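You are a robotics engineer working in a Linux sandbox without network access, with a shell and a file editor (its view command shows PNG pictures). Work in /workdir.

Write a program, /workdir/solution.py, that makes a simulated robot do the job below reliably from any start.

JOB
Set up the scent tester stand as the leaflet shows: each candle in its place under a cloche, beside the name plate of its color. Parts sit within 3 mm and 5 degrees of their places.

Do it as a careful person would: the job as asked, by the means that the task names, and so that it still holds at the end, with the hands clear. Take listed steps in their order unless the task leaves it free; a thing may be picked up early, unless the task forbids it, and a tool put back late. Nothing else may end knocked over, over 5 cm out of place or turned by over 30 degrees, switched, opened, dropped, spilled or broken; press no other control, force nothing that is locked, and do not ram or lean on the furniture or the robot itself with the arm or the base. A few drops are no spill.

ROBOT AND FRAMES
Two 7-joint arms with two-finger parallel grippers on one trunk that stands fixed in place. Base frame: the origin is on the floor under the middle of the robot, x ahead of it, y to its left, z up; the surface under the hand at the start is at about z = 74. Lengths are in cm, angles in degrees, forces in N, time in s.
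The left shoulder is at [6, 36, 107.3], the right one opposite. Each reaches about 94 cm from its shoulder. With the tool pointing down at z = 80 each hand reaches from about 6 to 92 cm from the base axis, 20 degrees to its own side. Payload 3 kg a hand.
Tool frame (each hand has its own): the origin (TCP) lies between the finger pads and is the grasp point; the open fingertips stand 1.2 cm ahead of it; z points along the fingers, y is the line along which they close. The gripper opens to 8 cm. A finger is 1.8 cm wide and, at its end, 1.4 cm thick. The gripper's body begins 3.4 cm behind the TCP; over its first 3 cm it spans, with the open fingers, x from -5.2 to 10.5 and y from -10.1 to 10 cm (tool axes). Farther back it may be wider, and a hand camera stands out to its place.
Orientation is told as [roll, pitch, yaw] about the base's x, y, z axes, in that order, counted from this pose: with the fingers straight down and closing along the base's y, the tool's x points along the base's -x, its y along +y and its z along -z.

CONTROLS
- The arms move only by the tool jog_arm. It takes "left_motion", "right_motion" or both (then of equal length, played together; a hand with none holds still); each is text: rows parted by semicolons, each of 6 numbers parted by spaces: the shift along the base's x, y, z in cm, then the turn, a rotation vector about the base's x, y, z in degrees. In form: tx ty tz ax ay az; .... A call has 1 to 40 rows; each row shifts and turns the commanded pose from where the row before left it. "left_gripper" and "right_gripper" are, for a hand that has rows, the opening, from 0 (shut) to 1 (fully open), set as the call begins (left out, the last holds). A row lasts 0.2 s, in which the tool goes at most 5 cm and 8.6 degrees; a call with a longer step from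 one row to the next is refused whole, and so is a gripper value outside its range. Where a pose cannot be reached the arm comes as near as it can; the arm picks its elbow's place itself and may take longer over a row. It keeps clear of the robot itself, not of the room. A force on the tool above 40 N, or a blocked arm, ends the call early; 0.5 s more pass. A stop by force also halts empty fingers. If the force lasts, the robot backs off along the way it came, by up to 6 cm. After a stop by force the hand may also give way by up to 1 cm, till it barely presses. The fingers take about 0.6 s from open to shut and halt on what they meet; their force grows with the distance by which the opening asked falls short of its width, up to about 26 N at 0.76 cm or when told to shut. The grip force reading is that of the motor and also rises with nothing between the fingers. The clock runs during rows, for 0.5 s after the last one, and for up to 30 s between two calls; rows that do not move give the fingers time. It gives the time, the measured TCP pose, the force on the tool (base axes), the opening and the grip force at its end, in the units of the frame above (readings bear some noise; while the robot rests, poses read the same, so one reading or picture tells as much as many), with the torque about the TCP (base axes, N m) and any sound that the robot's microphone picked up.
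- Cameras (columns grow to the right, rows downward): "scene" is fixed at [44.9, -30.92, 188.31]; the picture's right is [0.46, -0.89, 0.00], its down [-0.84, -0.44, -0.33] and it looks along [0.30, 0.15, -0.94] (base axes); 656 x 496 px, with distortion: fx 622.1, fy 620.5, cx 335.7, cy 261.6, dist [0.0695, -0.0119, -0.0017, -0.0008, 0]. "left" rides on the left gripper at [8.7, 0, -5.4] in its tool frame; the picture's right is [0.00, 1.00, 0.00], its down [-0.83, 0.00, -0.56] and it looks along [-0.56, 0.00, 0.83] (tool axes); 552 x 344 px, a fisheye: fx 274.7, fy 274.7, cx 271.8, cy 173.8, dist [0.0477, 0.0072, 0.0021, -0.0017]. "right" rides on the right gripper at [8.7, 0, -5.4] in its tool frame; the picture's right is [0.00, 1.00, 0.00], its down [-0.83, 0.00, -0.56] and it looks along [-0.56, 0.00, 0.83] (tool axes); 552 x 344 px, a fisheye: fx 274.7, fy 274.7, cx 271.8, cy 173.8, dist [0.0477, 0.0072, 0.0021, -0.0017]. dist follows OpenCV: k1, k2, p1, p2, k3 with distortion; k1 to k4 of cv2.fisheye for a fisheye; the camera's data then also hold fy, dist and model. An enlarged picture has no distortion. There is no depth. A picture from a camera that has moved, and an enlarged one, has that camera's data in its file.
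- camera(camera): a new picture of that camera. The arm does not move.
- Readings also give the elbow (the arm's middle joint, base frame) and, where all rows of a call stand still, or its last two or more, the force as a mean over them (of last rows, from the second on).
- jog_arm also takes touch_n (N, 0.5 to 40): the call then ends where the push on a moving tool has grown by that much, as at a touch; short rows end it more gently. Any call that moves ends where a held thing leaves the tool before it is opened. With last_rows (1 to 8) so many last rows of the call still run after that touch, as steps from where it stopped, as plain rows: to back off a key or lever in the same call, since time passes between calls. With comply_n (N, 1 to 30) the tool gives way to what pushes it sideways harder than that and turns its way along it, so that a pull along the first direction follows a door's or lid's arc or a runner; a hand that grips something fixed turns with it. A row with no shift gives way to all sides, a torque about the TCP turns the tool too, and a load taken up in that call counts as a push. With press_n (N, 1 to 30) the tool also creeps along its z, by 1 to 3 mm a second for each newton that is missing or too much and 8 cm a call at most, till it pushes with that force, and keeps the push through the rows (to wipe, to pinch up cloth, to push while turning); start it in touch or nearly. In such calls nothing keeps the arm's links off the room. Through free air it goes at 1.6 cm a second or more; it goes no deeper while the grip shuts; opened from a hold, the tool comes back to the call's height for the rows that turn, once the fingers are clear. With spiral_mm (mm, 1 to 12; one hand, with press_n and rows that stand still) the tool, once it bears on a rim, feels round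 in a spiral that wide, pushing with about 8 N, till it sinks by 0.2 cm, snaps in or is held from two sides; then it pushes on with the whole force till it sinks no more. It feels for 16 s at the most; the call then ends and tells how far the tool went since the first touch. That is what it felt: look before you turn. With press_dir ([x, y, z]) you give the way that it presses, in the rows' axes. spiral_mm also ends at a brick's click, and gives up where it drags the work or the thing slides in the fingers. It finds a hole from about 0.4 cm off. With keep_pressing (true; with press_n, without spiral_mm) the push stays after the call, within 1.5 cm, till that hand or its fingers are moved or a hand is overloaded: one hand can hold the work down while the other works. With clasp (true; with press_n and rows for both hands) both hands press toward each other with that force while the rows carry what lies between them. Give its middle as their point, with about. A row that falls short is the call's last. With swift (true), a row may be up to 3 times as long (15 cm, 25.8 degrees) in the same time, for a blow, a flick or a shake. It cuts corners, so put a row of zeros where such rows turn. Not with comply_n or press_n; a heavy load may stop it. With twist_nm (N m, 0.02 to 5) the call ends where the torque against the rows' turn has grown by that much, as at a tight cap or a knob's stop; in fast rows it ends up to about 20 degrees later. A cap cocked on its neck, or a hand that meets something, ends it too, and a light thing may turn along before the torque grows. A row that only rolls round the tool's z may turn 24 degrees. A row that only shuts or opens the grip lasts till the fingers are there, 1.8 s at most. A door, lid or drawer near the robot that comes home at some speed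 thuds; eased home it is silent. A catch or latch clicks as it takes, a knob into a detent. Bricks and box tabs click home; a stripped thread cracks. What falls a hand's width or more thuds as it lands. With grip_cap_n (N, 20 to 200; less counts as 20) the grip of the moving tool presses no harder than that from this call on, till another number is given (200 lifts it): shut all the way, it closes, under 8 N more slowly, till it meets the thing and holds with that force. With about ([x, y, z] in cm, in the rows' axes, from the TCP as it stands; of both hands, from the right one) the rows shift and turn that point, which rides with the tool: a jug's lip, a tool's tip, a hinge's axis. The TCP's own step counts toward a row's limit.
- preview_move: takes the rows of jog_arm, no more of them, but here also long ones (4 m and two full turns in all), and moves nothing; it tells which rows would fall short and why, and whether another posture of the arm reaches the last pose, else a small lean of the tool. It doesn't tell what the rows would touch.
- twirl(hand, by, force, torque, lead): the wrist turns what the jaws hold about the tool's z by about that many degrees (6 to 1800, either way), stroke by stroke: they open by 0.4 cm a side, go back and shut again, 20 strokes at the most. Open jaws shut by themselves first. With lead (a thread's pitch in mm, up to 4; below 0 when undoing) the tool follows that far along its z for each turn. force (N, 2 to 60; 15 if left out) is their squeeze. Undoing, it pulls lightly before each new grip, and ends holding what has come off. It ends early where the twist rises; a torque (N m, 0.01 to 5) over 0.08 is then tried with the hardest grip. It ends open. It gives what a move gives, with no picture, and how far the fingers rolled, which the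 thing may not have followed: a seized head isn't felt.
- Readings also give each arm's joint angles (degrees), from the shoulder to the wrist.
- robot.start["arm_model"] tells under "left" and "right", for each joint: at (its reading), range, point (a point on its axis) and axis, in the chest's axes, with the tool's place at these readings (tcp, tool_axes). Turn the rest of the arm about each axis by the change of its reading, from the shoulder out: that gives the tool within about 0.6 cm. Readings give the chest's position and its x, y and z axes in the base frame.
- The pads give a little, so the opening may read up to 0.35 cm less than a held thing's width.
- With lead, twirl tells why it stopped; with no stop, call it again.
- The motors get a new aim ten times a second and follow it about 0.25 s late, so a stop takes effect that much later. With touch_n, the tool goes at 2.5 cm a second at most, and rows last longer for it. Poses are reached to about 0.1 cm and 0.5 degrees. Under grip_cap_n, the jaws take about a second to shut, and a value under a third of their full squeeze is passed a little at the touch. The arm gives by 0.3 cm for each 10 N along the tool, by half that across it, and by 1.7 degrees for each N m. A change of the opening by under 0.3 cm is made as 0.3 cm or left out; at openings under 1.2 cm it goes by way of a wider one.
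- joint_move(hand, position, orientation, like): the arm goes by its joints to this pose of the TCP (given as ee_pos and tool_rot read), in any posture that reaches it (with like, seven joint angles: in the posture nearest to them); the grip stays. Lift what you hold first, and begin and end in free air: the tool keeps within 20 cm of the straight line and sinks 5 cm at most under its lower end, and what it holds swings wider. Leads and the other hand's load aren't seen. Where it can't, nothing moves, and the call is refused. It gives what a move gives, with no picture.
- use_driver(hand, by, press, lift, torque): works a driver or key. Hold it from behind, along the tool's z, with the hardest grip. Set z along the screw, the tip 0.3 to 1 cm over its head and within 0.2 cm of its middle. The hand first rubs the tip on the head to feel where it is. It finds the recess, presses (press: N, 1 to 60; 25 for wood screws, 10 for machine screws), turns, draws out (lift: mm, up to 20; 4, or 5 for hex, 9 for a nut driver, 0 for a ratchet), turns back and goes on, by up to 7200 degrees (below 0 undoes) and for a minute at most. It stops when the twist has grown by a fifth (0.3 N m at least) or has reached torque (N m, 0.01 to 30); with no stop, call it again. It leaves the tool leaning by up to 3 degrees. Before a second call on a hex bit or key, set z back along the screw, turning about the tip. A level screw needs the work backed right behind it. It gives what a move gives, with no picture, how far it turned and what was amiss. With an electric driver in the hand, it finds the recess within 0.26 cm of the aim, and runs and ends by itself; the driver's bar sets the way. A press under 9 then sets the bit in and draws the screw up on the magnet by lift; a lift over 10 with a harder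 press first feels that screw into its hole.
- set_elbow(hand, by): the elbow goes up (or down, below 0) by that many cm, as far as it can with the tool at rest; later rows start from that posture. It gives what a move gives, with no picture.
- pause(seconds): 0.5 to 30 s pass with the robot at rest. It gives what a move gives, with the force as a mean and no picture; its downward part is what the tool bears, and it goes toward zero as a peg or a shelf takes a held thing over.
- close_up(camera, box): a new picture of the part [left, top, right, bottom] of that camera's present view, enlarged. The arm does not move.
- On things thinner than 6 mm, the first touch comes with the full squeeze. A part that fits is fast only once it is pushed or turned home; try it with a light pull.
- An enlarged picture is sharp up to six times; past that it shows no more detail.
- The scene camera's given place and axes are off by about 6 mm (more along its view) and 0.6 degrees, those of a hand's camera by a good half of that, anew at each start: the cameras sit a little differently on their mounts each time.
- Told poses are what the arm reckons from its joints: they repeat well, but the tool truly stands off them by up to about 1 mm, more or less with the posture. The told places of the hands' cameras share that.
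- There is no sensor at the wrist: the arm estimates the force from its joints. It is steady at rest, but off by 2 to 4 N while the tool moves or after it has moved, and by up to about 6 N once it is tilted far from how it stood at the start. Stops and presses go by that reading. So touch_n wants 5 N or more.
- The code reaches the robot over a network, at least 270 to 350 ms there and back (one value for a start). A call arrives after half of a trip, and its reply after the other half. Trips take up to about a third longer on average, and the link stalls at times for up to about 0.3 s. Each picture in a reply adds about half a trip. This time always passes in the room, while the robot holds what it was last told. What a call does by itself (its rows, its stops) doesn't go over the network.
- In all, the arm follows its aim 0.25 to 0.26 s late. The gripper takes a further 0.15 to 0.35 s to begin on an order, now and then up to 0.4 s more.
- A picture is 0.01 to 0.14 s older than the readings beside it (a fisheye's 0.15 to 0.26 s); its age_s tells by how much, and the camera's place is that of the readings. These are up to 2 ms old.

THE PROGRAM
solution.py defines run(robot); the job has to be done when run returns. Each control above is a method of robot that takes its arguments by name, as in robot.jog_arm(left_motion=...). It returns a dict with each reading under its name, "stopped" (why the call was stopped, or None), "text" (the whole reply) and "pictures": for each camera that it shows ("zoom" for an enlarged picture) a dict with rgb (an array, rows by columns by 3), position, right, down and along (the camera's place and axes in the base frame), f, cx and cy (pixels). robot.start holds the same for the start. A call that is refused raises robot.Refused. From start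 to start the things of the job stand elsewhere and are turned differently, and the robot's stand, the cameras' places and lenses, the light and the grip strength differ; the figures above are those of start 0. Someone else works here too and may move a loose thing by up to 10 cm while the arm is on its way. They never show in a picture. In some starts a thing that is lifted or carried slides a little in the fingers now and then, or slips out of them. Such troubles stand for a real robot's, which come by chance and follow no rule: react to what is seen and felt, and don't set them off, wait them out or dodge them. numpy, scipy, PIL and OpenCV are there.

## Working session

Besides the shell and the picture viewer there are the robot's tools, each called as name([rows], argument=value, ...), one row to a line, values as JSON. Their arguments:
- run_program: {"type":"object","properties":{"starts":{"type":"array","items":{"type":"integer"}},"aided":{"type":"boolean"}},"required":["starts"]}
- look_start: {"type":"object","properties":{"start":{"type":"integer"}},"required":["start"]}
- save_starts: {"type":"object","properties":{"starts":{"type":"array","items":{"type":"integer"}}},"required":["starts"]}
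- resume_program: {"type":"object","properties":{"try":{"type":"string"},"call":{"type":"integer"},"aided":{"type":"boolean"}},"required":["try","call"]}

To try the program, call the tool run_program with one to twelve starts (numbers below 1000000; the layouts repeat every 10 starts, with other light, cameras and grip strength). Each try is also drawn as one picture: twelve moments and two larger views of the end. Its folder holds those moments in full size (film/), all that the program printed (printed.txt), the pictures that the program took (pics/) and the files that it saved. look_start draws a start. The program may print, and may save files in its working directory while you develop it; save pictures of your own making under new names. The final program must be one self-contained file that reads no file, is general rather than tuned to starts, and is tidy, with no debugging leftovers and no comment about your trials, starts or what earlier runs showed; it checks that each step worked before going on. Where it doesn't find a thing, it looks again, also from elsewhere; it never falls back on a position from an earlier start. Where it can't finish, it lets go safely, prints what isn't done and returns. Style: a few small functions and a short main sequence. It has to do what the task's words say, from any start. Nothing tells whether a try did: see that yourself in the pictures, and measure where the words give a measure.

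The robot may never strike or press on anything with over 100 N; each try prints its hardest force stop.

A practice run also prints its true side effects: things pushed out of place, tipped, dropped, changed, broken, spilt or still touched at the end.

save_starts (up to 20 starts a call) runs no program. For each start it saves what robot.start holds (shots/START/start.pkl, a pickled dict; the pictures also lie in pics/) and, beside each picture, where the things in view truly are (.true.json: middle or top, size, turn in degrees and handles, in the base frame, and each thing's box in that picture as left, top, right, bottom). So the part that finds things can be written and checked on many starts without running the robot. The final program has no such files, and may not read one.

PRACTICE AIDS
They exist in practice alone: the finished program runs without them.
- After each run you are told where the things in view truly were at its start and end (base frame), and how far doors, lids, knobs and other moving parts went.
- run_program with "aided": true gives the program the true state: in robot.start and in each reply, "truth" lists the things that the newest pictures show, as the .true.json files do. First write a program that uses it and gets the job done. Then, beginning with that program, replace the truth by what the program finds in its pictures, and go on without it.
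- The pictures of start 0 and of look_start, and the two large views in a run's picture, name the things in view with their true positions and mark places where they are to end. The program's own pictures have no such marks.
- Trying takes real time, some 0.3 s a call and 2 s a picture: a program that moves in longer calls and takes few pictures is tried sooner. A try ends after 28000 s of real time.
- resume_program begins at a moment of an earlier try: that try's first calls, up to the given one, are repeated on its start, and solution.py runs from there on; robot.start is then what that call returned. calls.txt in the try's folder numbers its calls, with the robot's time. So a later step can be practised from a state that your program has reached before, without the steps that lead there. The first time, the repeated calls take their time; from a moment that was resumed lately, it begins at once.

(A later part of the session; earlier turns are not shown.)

```bash
cd /workdir; for s in 270 275 279; do echo "##### $s"; grep -E "INJ|Trying|FOUND|SKIP|STOP|^plan .*plate|plan push|=== step .*plate" runs/048_start$s/log.txt | sed -n '/plate/,$p' | cut -c1-200; done | head -150
```

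```text
##### 270
=== step 8 install green plate call 182 t=511 cpu=154
plan green plate ->[ 64.08 -16.89  78.85] left cost 5.32 (90.0, 4.4, 0.0, 0.0, 1.8, 2.7) tool0 [ 84.33   5.26  77.74   0.   -18.03   0.3 ] tool1 [ 64.04 -16.9   82.07   0.29 -18.7   -0.58] 0.0s
Trying again: INJ green plate u=0.56 at [64.  4. 84.].
  #210 FOUND green plate [ 63.79   2.54  74.06   1.46  -0.86 -91.59] [0.18, 0.32, 0.24, 0.34, 0.54, 0.58, 0.63, 0.5, 0.56, 0.52, 0.62, 0.56, 0.5, 0.57, 0.52, 0.6, 0.67] dT=[ 0.04 -0.03  0.06] dyaw=-0.
plan green plate ->[ 64.08 -16.89  78.85] left cost 6.87 (0.0, 0.3, 0.0, 0.0, 2.4, 3.6) tool0 [ 63.69   2.6   77.8    1.46 -10.85 -91.71] tool1 [ 64.04 -16.91  82.59   0.7   -9.72 -90.6 ] 0.4s
Trying again: INJ green plate u=0.60 at [64. -8. 90.].
  #267 FOUND green plate [  65.46    8.2    73.95   -0.18    0.   -107.43] [0.21, 0.27, 0.26, 0.49, 0.29, 0.26, 0.17, 0.21, 0.23, 0.21, 0.2, 0.21, 0.38, 0.4, 0.3, 0.34, 0.32, 0.4, 0.31, 0.36, 0.43, 0.
plan green plate ->[ 64.08 -16.89  78.85] right cost 4.22 (180.0, 0.3, 0.0, 0.0, 1.1, 1.65) tool0 [65.47  8.2  76.25  0.18 -0.   72.57] tool1 [ 64.06 -16.9   81.15  -0.7   -0.28  89.46] 0.3s
   #283 STOP stopped in row 9 (right hand): the force on the tool changed by as much as was asked; the  [64.07, -16.79, 81.54] [-0.4, -0.8, 1.6]
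   #296 STOP stopped in row 9 (right hand): the force on the tool changed by as much as was asked; the  [64.0, -16.76, 81.55] [0.3, -1.8, 2.8]
=== step 9 install purple plate call 305 t=961 cpu=237
plan purple plate ->[ 64.14 -11.27  78.93] left cost 4.42 (0.0, 0.3, 0.0, 0.0, 1.8, 2.7) tool0 [ 79.38   5.48  77.66  -0.01 -10.   -89.67] tool1 [ 64.11 -11.27  82.06   0.46  -9.98 -91.24] 0.3s
Trying again: INJ purple plate u=0.91 at [64. -8. 90.].
  #337 FOUND purple plate [ 64.13  -7.43  79.62   0.82 -14.36 -92.66] [0.27, 0.34, 0.3, 0.44, 0.51, 0.58, 0.46, 0.57, 0.35, 0.43, 0.59, 0.46, 0.57] dT=[ 0.03 -0.04  0.06] dyaw=0.3 tilt=15
plan purple plate ->[ 64.14 -11.27  78.93] left cost 4.55 (0.0, 0.3, 0.0, 0.0, 1.1, 1.65) tool0 [ 64.13  -6.86  81.85   0.8  -14.37 -92.55] tool1 [ 64.12 -11.27  81.23   0.46   0.02 -91.2 ] 0.5s
Trying again: INJ purple plate u=0.08 at [64. -8. 83.].
  #368 FOUND purple plate [ 64.02  -6.47  81.21   5.52 -74.44 -93.02] [0.33, 0.37, 0.34, 0.53, 0.57, 0.53, 0.57, 0.47, 0.41, 0.41, 0.42, 0.42, 0.56] dT=[ 0.03 -0.05  0.05] dyaw=-2.0 tilt=73
plan purple plate ->[71.   15.88 76.12] left cost 2.18 (0.0, 0.3, 0.0, 0.0, 1.1, 1.1) tool0 [ 63.92  -4.57  81.84   1.5   15.49 -87.51] tool1 [ 70.52  17.88  76.17  12.    -0.   -90.  ] 0.0s
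   #380 STOP stopped in row 19 (left hand): the force on the tool changed by as much as was asked; the  [70.56, 18.0, 76.19] [1.3, -1.3, 1.6]
  #394 FOUND purple plate [ 68.34  16.07  74.09 -89.22   0.2    0.16] [0.15, 0.28, 0.15, 0.14, 0.25, 0.14, 0.61, 0.36, 0.49, 0.36, 0.35, 0.23, 0.31, 0.22, 0.61, 0.49, 0.33, 0.32, 0.31, 0.44, 0.61, 0.5
plan purple plate ->[71.   17.88 74.07] left cost 2.17 (0.0, 4.0, 0.0, 0.0, 0.08, 0.0) tool0 [68.34 18.05 75.24  0.78  0.2   0.16] tool1 [71.   19.88 75.2   0.    0.    0.  ] 0.1s
plan purple plate ->[66.   19.88 74.07] left cost 2.37 (0.0, 4.0, 0.0, 0.0, 0.08, 0.0) tool0 [68.34 18.05 75.24  0.78  0.2   0.16] tool1 [ 68.    19.88  75.2    0.     0.   -90.  ] 0.1s
plan purple plate ->[71.   21.88 74.07] left cost 2.61 (270.0, 4.4, 0.0, 0.0, 0.08, 0.0) tool0 [ 68.34  18.05  75.24  -0.2    0.78 -89.84] tool1 [71.   19.88 75.2   0.    0.   90.  ] 0.1s
plan purple plate ->[68.   17.88 74.07] left cost 2.17 (0.0, 4.0, 0.0, 0.0, 0.08, 0.0) tool0 [68.34 18.05 75.24  0.78  0.2   0.16] tool1 [68.   19.88 75.2   0.    0.    0.  ] 0.1s
plan purple plate ->[69.   23.88 74.07] left cost 2.39 (0.0, 4.0, 0.0, 0.0, 0.08, 0.0) tool0 [68.34 18.05 75.24  0.78  0.2   0.16] tool1 [ 71.    23.88  75.2    0.     0.   -90.  ] 0.1s
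plan purple plate ->[71.   23.88 74.07] left cost 2.60 (270.0, 4.4, 0.0, 0.0, 0.08, 0.0) tool0 [ 68.34  18.05  75.24  -0.2    0.78 -89.84] tool1 [71.   21.88 75.2   0.    0.   90.  ] 0.1s
plan purple plate ->[62.   21.88 74.07] left cost 2.16 (0.0, 4.0, 0.0, 0.0, 0.08, 0.0) tool0 [68.34 18.05 75.24  0.78  0.2   0.16] tool1 [62.   23.88 75.2   0.    0.    0.  ] 0.1s
plan purple plate ->[68.   25.88 74.07] left cost 2.60 (270.0, 4.4, 0.0, 0.0, 0.08, 0.0) tool0 [ 68.34  18.05  75.24  -0.2    0.78 -89.84] tool1 [68.   23.88 75.2   0.    0.   90.  ] 0.1s
plan purple plate ->[66.   25.88 74.07] left cost 2.39 (0.0, 4.0, 0.0, 0.0, 0.08, 0.0) tool0 [68.34 18.05 75.24  0.78  0.2   0.16] tool1 [ 68.    25.88  75.2    0.     0.   -90.  ] 0.1s
plan purple plate ->[59.   19.88 74.07] left cost 2.17 (0.0, 4.0, 0.0, 0.0, 0.08, 0.0) tool0 [68.34 18.05 75.24  0.78  0.2   0.16] tool1 [59.   21.88 75.2   0.    0.    0.  ] 0.1s
plan purple plate ->[69.   17.88 74.07] left cost 2.37 (0.0, 4.0, 0.0, 0.0, 0.08, 0.0) tool0 [68.34 18.05 75.24  0.78  0.2   0.16] tool1 [ 71.    17.88  75.2    0.     0.   -90.  ] 0.1s
plan purple plate ->[59.   21.88 74.07] left cost 2.16 (0.0, 4.0, 0.0, 0.0, 0.08, 0.0) tool0 [68.34 18.05 75.24  0.78  0.2   0.16] tool1 [59.   23.88 75.2   0.    0.    0.  ] 0.1s
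plan purple plate ->[74.   25.88 74.07] left cost 2.14 (0.0, 4.0, 0.0, 0.0, 0.08, 0.0) tool0 [68.34 18.05 75.24  0.78  0.2   0.16] tool1 [74.   27.88 75.2   0.    0.    0.  ] 0.1s
plan purple plate ->[62.   25.88 74.07] left cost 2.60 (270.0, 4.4, 0.0, 0.0, 0.08, 0.0) tool0 [ 68.34  18.05  75.24  -0.2    0.78 -89.84] tool1 [62.   23.88 75.2   0.    0.   90.  ] 0.1s
plan purple plate ->[69.   27.88 74.07] left cost 2.39 (90.0, 4.4, 0.0, 0.0, 0.08, 0.0) tool0 [68.34 18.05 75.24  0.2  -0.78 90.16] tool1 [71.   27.88 75.2   0.    0.    0.  ] 0.1s
plan purple plate ->[71.   27.88 74.07] left cost 2.14 (0.0, 4.0, 0.0, 0.0, 0.08, 0.0) tool0 [68.34 18.05 75.24  0.78  0.2   0.16] tool1 [71.   29.88 75.2   0.    0.    0.  ] 0.1s
plan purple plate ->[72.   27.88 74.07] left cost 2.39 (90.0, 4.4, 0.0, 0.0, 0.08, 0.0) tool0 [68.34 18.05 75.24  0.2  -0.78 90.16] tool1 [74.   27.88 75.2   0.    0.    0.  ] 0.1s
plan purple plate ->[60.   25.88 74.07] left cost 2.39 (0.0, 4.0, 0.0, 0.0, 0.08, 0.0) tool0 [68.34 18.05 75.24  0.78  0.2   0.16] tool1 [ 62.    25.88  75.2    0.     0.   -90.  ] 0.1s
plan purple plate ->[74.   27.88 74.07] left cost 2.59 (270.0, 4.4, 0.0, 0.0, 0.08, 0.0) tool0 [ 68.34  18.05  75.24  -0.2    0.78 -89.84] tool1 [74.   25.88 75.2   0.    0.   90.  ] 0.1s
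plan purple plate ->[59.   25.88 74.07] left cost 2.60 (270.0, 4.4, 0.0, 0.0, 0.08, 0.0) tool0 [ 68.34  18.05  75.24  -0.2    0.78 -89.84] tool1 [59.   23.88 75.2   0.    0.   90.  ] 0.1s
plan purple plate ->[68.   29.88 74.07] left cost 2.58 (270.0, 4.4, 0.0, 0.0, 0.08, 0.0) tool0 [ 68.34  18.05  75.24  -0.2    0.78 -89.84] tool1 [68.   27.88 75.2   0.    0.   90.  ] 0.1s
plan purple plate ->[71.   29.88 74.07] left cost 2.58 (270.0, 4.4, 0.0, 0.0, 0.08, 0.0) tool0 [ 68.34  18.05  75.24  -0.2    0.78 -89.84] tool1 [71.   27.88 75.2   0.    0.   90.  ] 0.1s
plan purple plate ->[72.   29.88 74.07] left cost 2.39 (90.0, 4.4, 0.0, 0.0, 0.08, 0.0) tool0 [68.34 18.05 75.24  0.2  -0.78 90.16] tool1 [74.   29.88 75.2   0.    0.    0.  ] 0.1s
plan purple plate ->[63.   29.88 74.07] left cost 2.39 (90.0, 4.4, 0.0, 0.0, 0.08, 0.0) tool0 [68.34 18.05 75.24  0.2  -0.78 90.16] tool1 [65.   29.88 75.2   0.    0.    0.  ] 0.1s
plan purple plate ->[59.   27.88 74.07] left cost 2.60 (270.0, 4.4, 0.0, 0.0, 0.08, 0.0) tool0 [ 68.34  18.05  75.24  -0.2    0.78 -89.84] tool1 [59.   25.88 75.2   0.    0.   90.  ] 0.1s
plan purple plate ->[57.   21.88 74.07] left cost 2.37 (0.0, 4.0, 0.0, 0.0, 0.08, 0.0) tool0 [68.34 18.05 75.24  0.78  0.2   0.16] tool1 [ 59.    21.88  75.2    0.     0.   -90.  ] 0.1s
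plan purple plate ->[68.   31.88 74.07] left cost 2.13 (0.0, 4.0, 0.0, 0.0, 0.08, 0.0) tool0 [68.34 18.05 75.24  0.78  0.2   0.16] tool1 [68.   33.88 75.2   0.    0.    0.  ] 0.1s
plan purple plate ->[71.   31.88 74.07] left cost 2.13 (0.0, 4.0, 0.0, 0.0, 0.08, 0.0) tool0 [68.34 18.05 75.24  0.78  0.2   0.16] tool1 [71.   33.88 75.2   0.    0.    0.  ] 0.1s
plan purple plate ->[72.   21.88 74.07] left cost 2.38 (0.0, 4.0, 0.0, 0.0, 0.08, 0.0) tool0 [68.34 18.05 75.24  0.78  0.2   0.16] tool1 [ 74.    21.88  75.2    0.     0.   -90.  ] 0.1s
plan purple plate ->[57.   27.88 74.07] left cost 2.39 (0.0, 4.0, 0.0, 0.0, 0.08, 0.0) tool0 [68.34 18.05 75.24  0.78  0.2   0.16] tool1 [ 59.    27.88  75.2    0.     0.   -90.  ] 0.1s
plan purple plate ->[74.   31.88 74.07] left cost 2.58 (270.0, 4.4, 0.0, 0.0, 0.08, 0.0) tool0 [ 68.34  18.05  75.24  -0.2    0.78 -89.84] tool1 [74.   29.88 75.2   0.    0.   90.  ] 0.1s
plan purple plate ->[75.   31.88 74.07] left cost 2.38 (90.0, 4.4, 0.0, 0.0, 0.08, 0.0) tool0 [68.34 18.05 75.24  0.2  -0.78 90.16] tool1 [77.   31.88 75.2   0.    0.    0.  ] 0.1s
plan purple plate ->[57.   29.88 74.07] left cost 2.39 (90.0, 4.4, 0.0, 0.0, 0.08, 0.0) tool0 [68.34 18.05 75.24  0.2  -0.78 90.16] tool1 [59.   29.88 75.2   0.    0.    0.  ] 0.1s
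plan purple plate ->[71.   33.88 74.07] left cost 2.12 (0.0, 4.0, 0.0, 0.0, 0.08, 0.0) tool0 [68.34 18.05 75.24  0.78  0.2   0.16] tool1 [71.   35.88 75.2   0.    0.    0.  ] 0.1s
plan purple plate ->[65.   33.88 74.07] left cost 2.12 (0.0, 4.0, 0.0, 0.0, 0.08, 0.0) tool0 [68.34 18.05 75.24  0.78  0.2   0.16] tool1 [65.   35.88 75.2   0.    0.    0.  ] 0.1s
plan purple plate ->[59.   31.88 74.07] left cost 2.13 (0.0, 4.0, 0.0, 0.0, 0.08, 0.0) tool0 [68.34 18.05 75.24  0.78  0.2   0.16] tool1 [59.   33.88 75.2   0.    0.    0.  ] 0.1s
plan purple plate ->[62.   33.88 74.07] left cost 2.57 (270.0, 4.4, 0.0, 0.0, 0.08, 0.0) tool0 [ 68.34  18.05  75.24  -0.2    0.78 -89.84] tool1 [62.   31.88 75.2   0.    0.   90.  ] 0.1s
plan purple plate ->[60.   33.88 74.07] left cost 2.38 (90.0, 4.4, 0.0, 0.0, 0.08, 0.0) tool0 [68.34 18.05 75.24  0.2  -0.78 90.16] tool1 [62.   33.88 75.2   0.    0.    0.  ] 0.1s
plan purple plate ->[68.   35.88 74.07] left cost 2.13 (0.0, 4.0, 0.0, 0.0, 0.08, 0.0) tool0 [68.34 18.05 75.24  0.78  0.2   0.16] tool1 [68.   37.88 75.2   0.    0.    0.  ] 0.1s
plan purple plate ->[71.   35.88 74.07] left cost 2.57 (270.0, 4.4, 0.0, 0.0, 0.08, 0.0) tool0 [ 68.34  18.05  75.24  -0.2    0.78 -89.84] tool1 [71.   33.88 75.2   0.    0.   90.  ] 0.1s
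plan purple plate ->[59.   33.88 74.07] left cost 2.57 (270.0, 4.4, 0.0, 0.0, 0.08, 0.0) tool0 [ 68.34  18.05  75.24  -0.2    0.78 -89.84] tool1 [59.   31.88 75.2   0.    0.   90.  ] 0.1s
plan purple plate ->[74.   35.88 74.07] left cost 2.57 (270.0, 4.4, 0.0, 0.0, 0.08, 0.0) tool0 [ 68.34  18.05  75.24  -0.2    0.78 -89.84] tool1 [74.   33.88 75.2   0.    0.   90.  ] 0.1s
plan purple plate ->[75.   35.88 74.07] left cost 2.37 (90.0, 4.4, 0.0, 0.0, 0.08, 0.0) tool0 [68.34 18.05 75.24  0.2  -0.78 90.16] tool1 [77.   35.88 75.2   0.    0.    0.  ] 0.1s
plan purple plate ->[77.   35.88 74.07] left cost 2.56 (270.0, 4.4, 0.0, 0.0, 0.08, 0.0) tool0 [ 68.34  18.05  75.24  -0.2    0.78 -89.84] tool1 [77.   33.88 75.2   0.    0.   90.  ] 0.1s
plan purple plate ->[69.   37.88 74.07] left cost 2.37 (90.0, 4.4, 0.0, 0.0, 0.08, 0.0) tool0 [68.34 18.05 75.24  0.2  -0.78 90.16] tool1 [71.   37.88 75.2   0.    0.    0.  ] 0.1s
plan purple plate ->[71.   37.88 74.07] left cost 2.56 (270.0, 4.4, 0.0, 0.0, 0.08, 0.0) tool0 [ 68.34  18.05  75.24  -0.2    0.78 -89.84] tool1 [71.   35.88 75.2   0.    0.   90.  ] 0.1s
plan purple plate ->[72.   37.88 74.07] left cost 2.37 (90.0, 4.4, 0.0, 0.0, 0.08, 0.0) tool0 [68.34 18.05 75.24  0.2  -0.78 90.16] tool1 [74.   37.88 75.2   0.    0.    0.  ] 0.1s
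plan purple plate ->[74.   37.88 74.07] left cost 2.13 (0.0, 4.0, 0.0, 0.0, 0.08, 0.0) tool0 [68.34 18.05 75.24  0.78  0.2   0.16] tool1 [74.   39.88 75.2   0.    0.    0.  ] 0.1s
plan purple plate ->[57.   35.88 74.07] left cost 2.37 (90.0, 4.4, 0.0, 0.0, 0.08, 0.0) tool0 [68.34 18.05 75.24  0.2  -0.78 90.16] tool1 [59.   35.88 75.2   0.    0.    0.  ] 0.1s
plan purple plate ->[77.   37.88 74.07] left cost 2.56 (270.0, 4.4, 0.0, 0.0, 0.08, 0.0) tool0 [ 68.34  18.05  75.24  -0.2    0.78 -89.84] tool1 [77.   35.88 75.2   0.    0.   90.  ] 0.1s
plan purple plate ->[59.   37.88 74.07] left cost 2.14 (0.0, 4.0, 0.0, 0.0, 0.08, 0.0) tool0 [68.34 18.05 75.24  0.78  0.2   0.16] tool1 [59.   39.88 75.2   0.    0.    0.  ] 0.1s
plan purple plate ->[71.   39.88 74.07] left cost 2.55 (270.0, 4.4, 0.0, 0.0, 0.08, 0.0) tool0 [ 68.34  18.05  75.24  -0.2    0.78 -89.84] tool1 [71.   37.88 75.2   0.    0.   90.  ] 0.1s
plan purple plate ->[63.   39.88 74.07] left cost 2.38 (90.0, 4.4, 0.0, 0.0, 0.08, 0.0) tool0 [68.34 18.05 75.24  0.2  -0.78 90.16] tool1 [65.   39.88 75.2   0.    0.    0.  ] 0.1s
plan purple plate ->[75.   39.88 74.07] left cost 2.38 (90.0, 4.4, 0.0, 0.0, 0.08, 0.0) tool0 [68.34 18.05 75.24  0.2  -0.78 90.16] tool1 [77.   39.88 75.2   0.    0.    0.  ] 0.1s
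plan purple plate ->[59.   39.88 74.07] left cost 2.55 (270.0, 4.4, 0.0, 0.0, 0.08, 0.0) tool0 [ 68.34  18.05  75.24  -0.2    0.78 -89.84] tool1 [59.   37.88 75.2   0.    0.   90.  ] 0.1s
plan purple plate ->[71.   17.88 74.07] left cost 3.13 (270.0, 4.4, 0.0, 0.0, 0.08, 0.0) tool0 [ 68.34  18.05  75.38  -0.2   10.78 -89.85] tool1 [71.   15.88 75.34 -0.   10.   90.  ] 0.2s
plan purple plate ->[62.   41.88 74.07] left cost 2.55 (270.0, 4.4, 0.0, 0.0, 0.08, 0.0) tool0 [ 68.34  18.05  75.24  -0.2    0.78 -89.84] tool1 [62.   39.88 75.2   0.    0.   90.  ] 0.1s
plan purple plate ->[59.   41.88 74.07] left cost 2.55 (270.0, 4.4, 0.0, 0.0, 0.08, 0.0) tool0 [ 68.34  18.05  75.24  -0.2    0.78 -89.84] tool1 [59.   39.88 75.2   0.    0.   90.  ] 0.1s
plan purple plate ->[59.   17.88 74.07] left cost 2.18 (0.0, 4.0, 0.0, 0.0, 0.08, 0.0) tool0 [68.34 18.05 75.24  0.78  0.2   0.16] tool1 [59.   19.88 75.2   0.    0.    0.  ] 0.1s
plan purple plate ->[72.   19.88 74.07] left cost 2.38 (0.0, 4.0, 0.0, 0.0, 0.08, 0.0) tool0 [68.34 18.05 75.24  0.78  0.2   0.16] tool1 [ 74.    19.88  75.2    0.     0.   -90.  ] 0.1s
plan purple plate ->[57.   19.88 74.07] left cost 2.37 (0.0, 4.0, 0.0, 0.0, 0.08, 0.0) tool0 [68.34 18.05 75.24  0.78  0.2   0.16] tool1 [ 59.    19.88  75.2    0.     0.   -90.  ] 0.1s
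plan purple plate ->[68.   11.88 74.07] left cost 2.19 (0.0, 4.0, 0.0, 0.0, 0.08, 0.0) tool0 [68.34 18.05 75.24  0.78  0.2   0.16] tool1 [68.   13.88 75.2   0.    0.    0.  ] 0.1s
plan purple plate ->[65.   15.88 74.07] left cost 2.18 (0.0, 4.0, 0.0, 0.0, 0.08, 0.0) tool0 [68.34 18.05 75.24  0.78  0.2   0.16] tool1 [65.   17.88 75.2   0.    0.    0.  ] 0.1s
plan purple plate ->[72.   17.88 74.07] left cost 2.37 (0.0, 4.0, 0.0, 0.0, 0.08, 0.0) tool0 [68.34 18.05 75.24  0.78  0.2   0.16] tool1 [ 74.    17.88  75.2    0.     0.   -90.  ] 0.1s
plan purple plate ->[65.   19.88 74.07] left cost 2.61 (90.0, 4.4, 0.0, 0.0, 0.08, 0.0) tool0 [68.34 18.05 75.24  0.2  -0.78 90.16] tool1 [ 65.    17.88  75.2    0.     0.   -90.  ] 0.1s
plan purple plate ->[ 59.   -50.12  74.07] right cost 3.69 (270.0, 4.4, 0.0, 0.0, 0.08, 0.0) tool0 [ 68.34  18.05  75.46  -0.21  18.78 -89.87] tool1 [ 59.   -52.12  75.42   0.    18.    90.  ] 0.0s
plan purple plate ->[ 59.   -62.12  74.07] right cost 3.73 (270.0, 4.4, 0.0, 0.0, 0.08, 0.0) tool0 [ 68.34  18.05  75.46  -0.21  18.78 -89.87] tool1 [ 59.   -64.12  75.42   0.    18.    90.  ] 0.0s
plan purple plate ->[ 59.   -54.12  74.07] right cost 3.58 (270.0, 4.4, 0.0, 0.0, 0.08, 0.0) tool0 [ 68.34  18.05  75.46  -0.21  18.78 -89.87] tool1 [ 59.   -52.12  75.42   0.    18.   -90.  ] 0.0s
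plan purple plate ->[ 65.   -64.12  74.07] right cost 3.73 (270.0, 4.4, 0.0, 0.0, 0.08, 0.0) tool0 [ 68.34  18.05  75.46  -0.21  18.78 -89.87] tool1 [ 65.   -66.12  75.42   0.    18.    90.  ] 0.0s
plan purple plate ->[ 59.   -64.12  74.07] right cost 3.74 (270.0, 4.4, 0.0, 0.0, 0.08, 0.0) tool0 [ 68.34  18.05  75.46  -0.21  18.78 -89.87] tool1 [ 59.   -66.12  75.42   0.    18.    90.  ] 0.0s
plan purple plate ->[ 57.   -58.12  74.07] right cost 3.35 (0.0, 4.0, 0.0, 0.0, 0.08, 0.0) tool0 [ 68.34  18.05  75.46   0.8  -17.8    0.04] tool1 [ 59.   -58.12  75.42   0.   -18.   -90.  ] 0.1s
plan purple plate ->[ 69.   -66.12  74.07] right cost 3.34 (0.0, 4.0, 0.0, 0.0, 0.08, 0.0) tool0 [ 68.34  18.05  75.46   0.8  -17.8    0.04] tool1 [ 71.   -66.12  75.42   0.   -18.   -90.  ] 0.0s
plan purple plate ->[ 72.   -66.12  74.07] right cost 3.34 (0.0, 4.0, 0.0, 0.0, 0.08, 0.0) tool0 [ 68.34  18.05  75.46   0.8  -17.8    0.04] tool1 [ 74.   -66.12  75.42   0.   -18.   -90.  ] 0.0s
plan purple plate ->[ 75.   -66.12  74.07] right cost 3.35 (0.0, 4.0, 0.0, 0.0, 0.08, 0.0) tool0 [ 68.34  18.05  75.46   0.8  -17.8    0.04] tool1 [ 77.   -66.12  75.42   0.   -18.   -90.  ] 0.0s
plan purple plate ->[ 59.   -66.12  74.07] right cost 3.54 (270.0, 4.4, 0.0, 0.0, 0.08, 0.0) tool0 [ 68.34  18.05  75.46  -0.21  18.78 -89.87] tool1 [ 59.   -64.12  75.42   0.    18.   -90.  ] 0.0s
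plan purple plate ->[ 59.   -64.12  74.07] right cost 3.55 (270.0, 4.4, 0.0, 0.0, 0.08, 0.0) tool0 [ 68.34  18.05  75.46  -0.21  18.78 -89.87] tool1 [ 59.   -62.12  75.42   0.    18.   -90.  ] 0.0s
plan purple plate ->[ 69.   -68.12  74.07] right cost 3.33 (0.0, 4.0, 0.0, 0.0, 0.08, 0.0) tool0 [ 68.34  18.05  75.46   0.8  -17.8    0.04] tool1 [ 71.   -68.12  75.42   0.   -18.   -90.  ] 0.0s
plan purple plate ->[ 65.   -68.12  74.07] right cost 3.74 (270.0, 4.4, 0.0, 0.0, 0.08, 0.0) tool0 [ 68.34  18.05  75.46  -0.21  18.78 -89.87] tool1 [ 65.   -70.12  75.42   0.    18.    90.  ] 0.0s
plan purple plate ->[ 74.   -68.12  74.07] right cost 3.72 (270.0, 4.4, 0.0, 0.0, 0.08, 0.0) tool0 [ 68.34  18.05  75.46  -0.21  18.78 -89.87] tool1 [ 74.   -70.12  75.42   0.    18.    90.  ] 0.0s
plan purple plate ->[ 75.   -68.12  74.07] right cost 3.34 (0.0, 4.0, 0.0, 0.0, 0.08, 0.0) tool0 [ 68.34  18.05  75.46   0.8  -17.8    0.04] tool1 [ 77.   -68.12  75.42   0.   -18.   -90.  ] 0.0s
plan purple plate ->[ 59.   -68.12  74.07] right cost 3.75 (270.0, 4.4, 0.0, 0.0, 0.08, 0.0) tool0 [ 68.34  18.05  75.46  -0.21  18.78 -89.87] tool1 [ 59.   -70.12  75.42   0.    18.    90.  ] 0.0s
plan purple plate ->[ 59.   -60.12  74.07] right cost 3.56 (270.0, 4.4, 0.0, 0.0, 0.08, 0.0) tool0 [ 68.34  18.05  75.46  -0.21  18.78 -89.87] tool1 [ 59.   -58.12  75.42   0.    18.   -90.  ] 0.0s
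plan purple plate ->[ 69.   -70.12  74.07] right cost 3.33 (0.0, 4.0, 0.0, 0.0, 0.08, 0.0) tool0 [ 68.34  18.05  75.46   0.8  -17.8    0.04] tool1 [ 71.   -70.12  75.42   0.   -18.   -90.  ] 0.0s
plan purple plate ->[ 65.   -70.12  74.07] right cost 3.74 (270.0, 4.4, 0.0, 0.0, 0.08, 0.0) tool0 [ 68.34  18.05  75.46  -0.21  18.78 -89.87] tool1 [ 65.   -72.12  75.42   0.    18.    90.  ] 0.0s
plan purple plate ->[ 74.   -70.12  74.07] right cost 3.73 (270.0, 4.4, 0.0, 0.0, 0.08, 0.0) tool0 [ 68.34  18.05  75.46  -0.21  18.78 -89.87] tool1 [ 74.   -72.12  75.42   0.    18.    90.  ] 0.0s
plan purple plate ->[ 62.   -70.12  74.07] right cost 3.21 (0.0, 4.0, 0.0, 0.0, 0.08, 0.0) tool0 [ 68.34  18.05  75.46   0.8  -17.8    0.04] tool1 [ 62.   -68.12  75.42   0.   -18.     0.  ] 0.0s
plan purple plate ->[ 77.   -70.12  74.07] right cost 3.20 (0.0, 4.0, 0.0, 0.0, 0.08, 0.0) tool0 [ 68.34  18.05  75.46   0.8  -17.8    0.04] tool1 [ 77.   -68.12  75.42   0.   -18.     0.  ] 0.0s
plan purple plate ->[ 59.   -62.12  74.07] right cost 3.55 (270.0, 4.4, 0.0, 0.0, 0.08, 0.0) tool0 [ 68.34  18.05  75.46  -0.21  18.78 -89.87] tool1 [ 59.   -60.12  75.42   0.    18.   -90.  ] 0.0s
plan purple plate ->[ 69.   -72.12  74.07] right cost 3.33 (0.0, 4.0, 0.0, 0.0, 0.08, 0.0) tool0 [ 68.34  18.05  75.46   0.8  -17.8    0.04] tool1 [ 71.   -72.12  75.42   0.   -18.   -90.  ] 0.1s
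plan purple plate ->[ 72.   -72.12  74.07] right cost 3.33 (0.0, 4.0, 0.0, 0.0, 0.08, 0.0) tool0 [ 68.34  18.05  75.46   0.8  -17.8    0.04] tool1 [ 74.   -72.12  75.42   0.   -18.   -90.  ] 0.1s
plan purple plate ->[ 74.   -40.12  74.07] right cost 4.51 (180.0, 4.0, 0.0, 0.0, 0.08, 0.0) tool0 [ 68.34  18.05  75.51  -0.81  24.8  179.99] tool1 [ 74.   -42.12  75.47   0.    25.    -0.  ] 0.1s
plan purple plate ->[ 77.   -72.12  74.07] right cost 3.20 (0.0, 4.0, 0.0, 0.0, 0.08, 0.0) tool0 [ 68.34  18.05  75.46   0.8  -17.8    0.04] tool1 [ 77.   -70.12  75.42   0.   -18.     0.  ] 0.0s
plan purple plate ->[ 68.   -74.12  74.07] right cost 3.22 (0.0, 4.0, 0.0, 0.0, 0.08, 0.0) tool0 [ 68.34  18.05  75.46   0.8  -17.8    0.04] tool1 [ 68.   -72.12  75.42   0.   -18.     0.  ] 0.1s
plan purple plate ->[ 62.   -74.12  74.07] right cost 3.22 (0.0, 4.0, 0.0, 0.0, 0.08, 0.0) tool0 [ 68.34  18.05  75.46   0.8  -17.8    0.04] tool1 [ 62.   -72.12  75.42   0.   -18.     0.  ] 0.1s
plan purple plate ->[ 71.   -62.12  74.07] right cost 3.71 (270.0, 4.4, 0.0, 0.0, 0.08, 0.0) tool0 [ 68.34  18.05  75.46  -0.21  18.78 -89.87] tool1 [ 71.   -64.12  75.42   0.    18.    90.  ] 0.0s
plan purple plate ->[ 59.   -52.12  74.07] right cost 3.58 (270.0, 4.4, 0.0, 0.0, 0.08, 0.0) tool0 [ 68.34  18.05  75.46  -0.21  18.78 -89.87] tool1 [ 59.   -50.12  75.42   0.    18.   -90.  ] 0.0s
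plan purple plate ->[ 71.   -42.12  74.07] right cost 3.88 (270.0, 4.4, 0.0, 0.0, 0.08, 0.0) tool0 [ 68.34  18.05  75.46  -0.21  18.78 -89.87] tool1 [ 71.   -40.12  75.42   0.    18.   -90.  ] 0.1s
plan purple plate ->[ 74.   -42.12  74.07] right cost 4.14 (270.0, 4.4, 0.0, 0.0, 0.08, 0.0) tool0 [ 68.34  18.05  75.46  -0.21  18.78 -89.87] tool1 [ 74.   -40.12  75.42   0.    18.   -90.  ] 0.1s
plan purple plate ->[ 66.   -64.12  74.07] right cost 3.34 (0.0, 4.0, 0.0, 0.0, 0.08, 0.0) tool0 [ 68.34  18.05  75.46   0.8  -17.8    0.04] tool1 [ 68.   -64.12  75.42   0.   -18.   -90.  ] 0.0s
plan purple plate ->[ 75.   -64.12  74.07] right cost 3.35 (0.0, 4.0, 0.0, 0.0, 0.08, 0.0) tool0 [ 68.34  18.05  75.46   0.8  -17.8    0.04] tool1 [ 77.   -64.12  75.42   0.   -18.   -90.  ] 0.0s
plan purple plate ->[ 60.   -62.12  74.07] right cost 3.34 (0.0, 4.0, 0.0, 0.0, 0.08, 0.0) tool0 [ 68.34  18.05  75.46   0.8  -17.8    0.04] tool1 [ 62.   -62.12  75.42   0.   -18.   -90.  ] 0.1s
plan purple plate ->[ 60.   -50.12  74.07] right cost 5.21 (0.0, 4.0, -1.0, 0.0, 0.08, 1.0) tool0 [ 67.34  18.05  75.47   0.8  -17.8    0.04] tool1 [ 62.   -49.12  75.42   0.   -18.   -90.  ] 0.1s
plan purple plate ->[ 62.   -64.12  74.07] right cost 3.55 (270.0, 4.4, 0.0, 0.0, 0.08, 0.0) tool0 [ 68.34  18.05  75.46  -0.21  18.78 -89.87] tool1 [ 62.   -62.12  75.42   0.    18.   -90.  ] 0.1s
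plan purple plate ->[ 62.   -54.12  74.07] right cost 3.88 (180.0, 4.0, 0.0, 0.0, 0.08, 0.0) tool0 [ 68.34  18.05  75.51  -0.81  24.8  179.99] tool1 [ 62.   -56.12  75.47   0.    25.    -0.  ] 0.1s
plan purple plate ->[ 71.   -60.12  74.07] right cost 3.71 (270.0, 4.4, 0.0, 0.0, 0.08, 0.0) tool0 [ 68.34  18.05  75.46  -0.21  18.78 -89.87] tool1 [ 71.   -62.12  75.42   0.    18.    90.  ] 0.1s
plan purple plate ->[ 62.   -56.12  74.07] right cost 3.88 (180.0, 4.0, 0.0, 0.0, 0.08, 0.0) tool0 [ 68.34  18.05  75.51  -0.81  24.8  179.99] tool1 [ 62.   -58.12  75.47   0.    25.    -0.  ] 0.1s
plan purple plate ->[ 62.   -58.12  74.07] right cost 3.72 (270.0, 4.4, 0.0, 0.0, 0.08, 0.0) tool0 [ 68.34  18.05  75.46  -0.21  18.78 -89.87] tool1 [ 62.   -60.12  75.42   0.    18.    90.  ] 0.1s
plan purple plate ->[ 68.   -64.12  74.07] right cost 3.32 (0.0, 4.0, 0.0, 0.0, 0.08, 0.0) tool0 [ 68.34  18.05  75.46   0.8  -17.8    0.04] tool1 [ 68.   -62.12  75.42   0.   -18.     0.  ] 0.0s
plan purple plate ->[ 65.   -64.12  74.07] right cost 3.22 (0.0, 4.0, 0.0, 0.0, 0.08, 0.0) tool0 [ 68.34  18.05  75.46   0.8  -17.8    0.04] tool1 [ 65.   -62.12  75.42   0.   -18.     0.  ] 0.0s
plan purple plate ->[ 62.   -60.12  74.07] right cost 4.11 (270.0, 4.4, 0.0, 0.0, 0.08, 0.0) tool0 [ 68.34  18.05  75.46  -0.21  18.78 -89.87] tool1 [ 62.   -58.12  75.42   0.    18.   -90.  ] 0.1s
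plan push ('left', array([ 70.84,  13.93,  75.13,   0.  ,   0.  , -59.84]), array([65.31, 23.44, 75.13]))
Trying again: there was no room to take the purple plate.
  #413 FOUND purple plate [ 63.63  23.55  74.11 -89.52  -0.31  30.99] [0.61, 0.26, 0.02, 0.66, 0.28, 0.05, 0.57] dT=[ 0.   -0.04  0.03] dyaw=-0.0 tilt=90
plan purple plate ->[63.   23.88 74.07] left cost 2.41 (0.0, 4.0, 0.0, 0.0, 0.08, 0.0) tool0 [62.6  25.25 75.26  0.48 -0.31 30.99] tool1 [ 65.    23.88  75.2    0.     0.   -90.  ] 0.2s
plan purple plate ->[63.   21.88 74.07] left cost 2.41 (0.0, 4.0, 0.0, 0.0, 0.08, 0.0) tool0 [62.6  25.25 75.26  0.48 -0.31 30.99] tool1 [ 65.    21.88  75.2    0.     0.   -90.  ] 0.2s
plan purple plate ->[66.   23.88 74.07] left cost 2.41 (0.0, 4.0, 0.0, 0.0, 0.08, 0.0) tool0 [62.6  25.25 75.26  0.48 -0.31 30.99] tool1 [ 68.    23.88  75.2    0.     0.   -90.  ] 0.2s
plan purple plate ->[62.   25.88 74.07] left cost 2.50 (270.0, 4.4, 0.0, 0.0, 0.08, 0.0) tool0 [ 62.6   25.25  75.26   0.31   0.48 -59.01] tool1 [62.   23.88 75.2   0.    0.   90.  ] 0.2s
plan purple plate ->[60.   23.88 74.07] left cost 2.41 (0.0, 4.0, 0.0, 0.0, 0.08, 0.0) tool0 [62.6  25.25 75.26  0.48 -0.31 30.99] tool1 [ 62.    23.88  75.2    0.     0.   -90.  ] 0.2s
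plan purple plate ->[68.   23.88 74.07] left cost 2.50 (270.0, 4.4, 0.0, 0.0, 0.08, 0.0) tool0 [ 62.6   25.25  75.26   0.31   0.48 -59.01] tool1 [68.   21.88 75.2   0.    0.   90.  ] 0.2s
plan purple plate ->[65.   27.88 74.07] left cost 2.17 (0.0, 4.0, 0.0, 0.0, 0.08, 0.0) tool0 [62.6  25.25 75.26  0.48 -0.31 30.99] tool1 [65.   29.88 75.2   0.    0.    0.  ] 0.1s
plan purple plate ->[68.   21.88 74.07] left cost 2.19 (0.0, 4.0, 0.0, 0.0, 0.08, 0.0) tool0 [62.6  25.25 75.26  0.48 -0.31 30.99] tool1 [68.   23.88 75.2   0.    0.    0.  ] 0.1s
plan purple plate ->[68.   25.88 74.07] left cost 2.50 (270.0, 4.4, 0.0, 0.0, 0.08, 0.0) tool0 [ 62.6   25.25  75.26   0.31   0.48 -59.01] tool1 [68.   23.88 75.2   0.    0.   90.  ] 0.2s
plan purple plate ->[66.   19.88 74.07] left cost 2.40 (0.0, 4.0, 0.0, 0.0, 0.08, 0.0) tool0 [62.6  25.25 75.26  0.48 -0.31 30.99] tool1 [ 68.    19.88  75.2    0.     0.   -90.  ] 0.2s
plan purple plate ->[68.   19.88 74.07] left cost 2.19 (0.0, 4.0, 0.0, 0.0, 0.08, 0.0) tool0 [62.6  25.25 75.26  0.48 -0.31 30.99] tool1 [68.   21.88 75.2   0.    0.    0.  ] 0.1s
plan purple plate ->[68.   27.88 74.07] left cost 2.17 (0.0, 4.0, 0.0, 0.0, 0.08, 0.0) tool0 [62.6  25.25 75.26  0.48 -0.31 30.99] tool1 [68.   29.88 75.2   0.    0.    0.  ] 0.1s
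plan purple plate ->[63.   29.88 74.07] left cost 2.43 (0.0, 4.0, 0.0, 0.0, 0.08, 0.0) tool0 [62.6  25.25 75.26  0.48 -0.31 30.99] tool1 [ 65.    29.88  75.2    0.     0.   -90.  ] 0.2s
plan purple plate ->[62.   29.88 74.07] left cost 2.16 (0.0, 4.0, 0.0, 0.0, 0.08, 0.0) tool0 [62.6  25.25 75.26  0.48 -0.31 30.99] tool1 [62.   31.88 75.2   0.    0.    0.  ] 0.1s
plan purple plate ->[57.   25.88 74.07] left cost 2.41 (0.0, 4.0, 0.0, 0.0, 0.08, 0.0) tool0 [62.6  25.25 75.26  0.48 -0.31 30.99] tool1 [ 59.    25.88  75.2    0.     0.   -90.  ] 0.1s
plan purple plate ->[71.   21.88 74.07] left cost 2.51 (270.0, 4.4, 0.0, 0.0, 0.08, 0.0) tool0 [ 62.6   25.25  75.26   0.31   0.48 -59.01] tool1 [71.   19.88 75.2   0.    0.   90.  ] 0.2s
```

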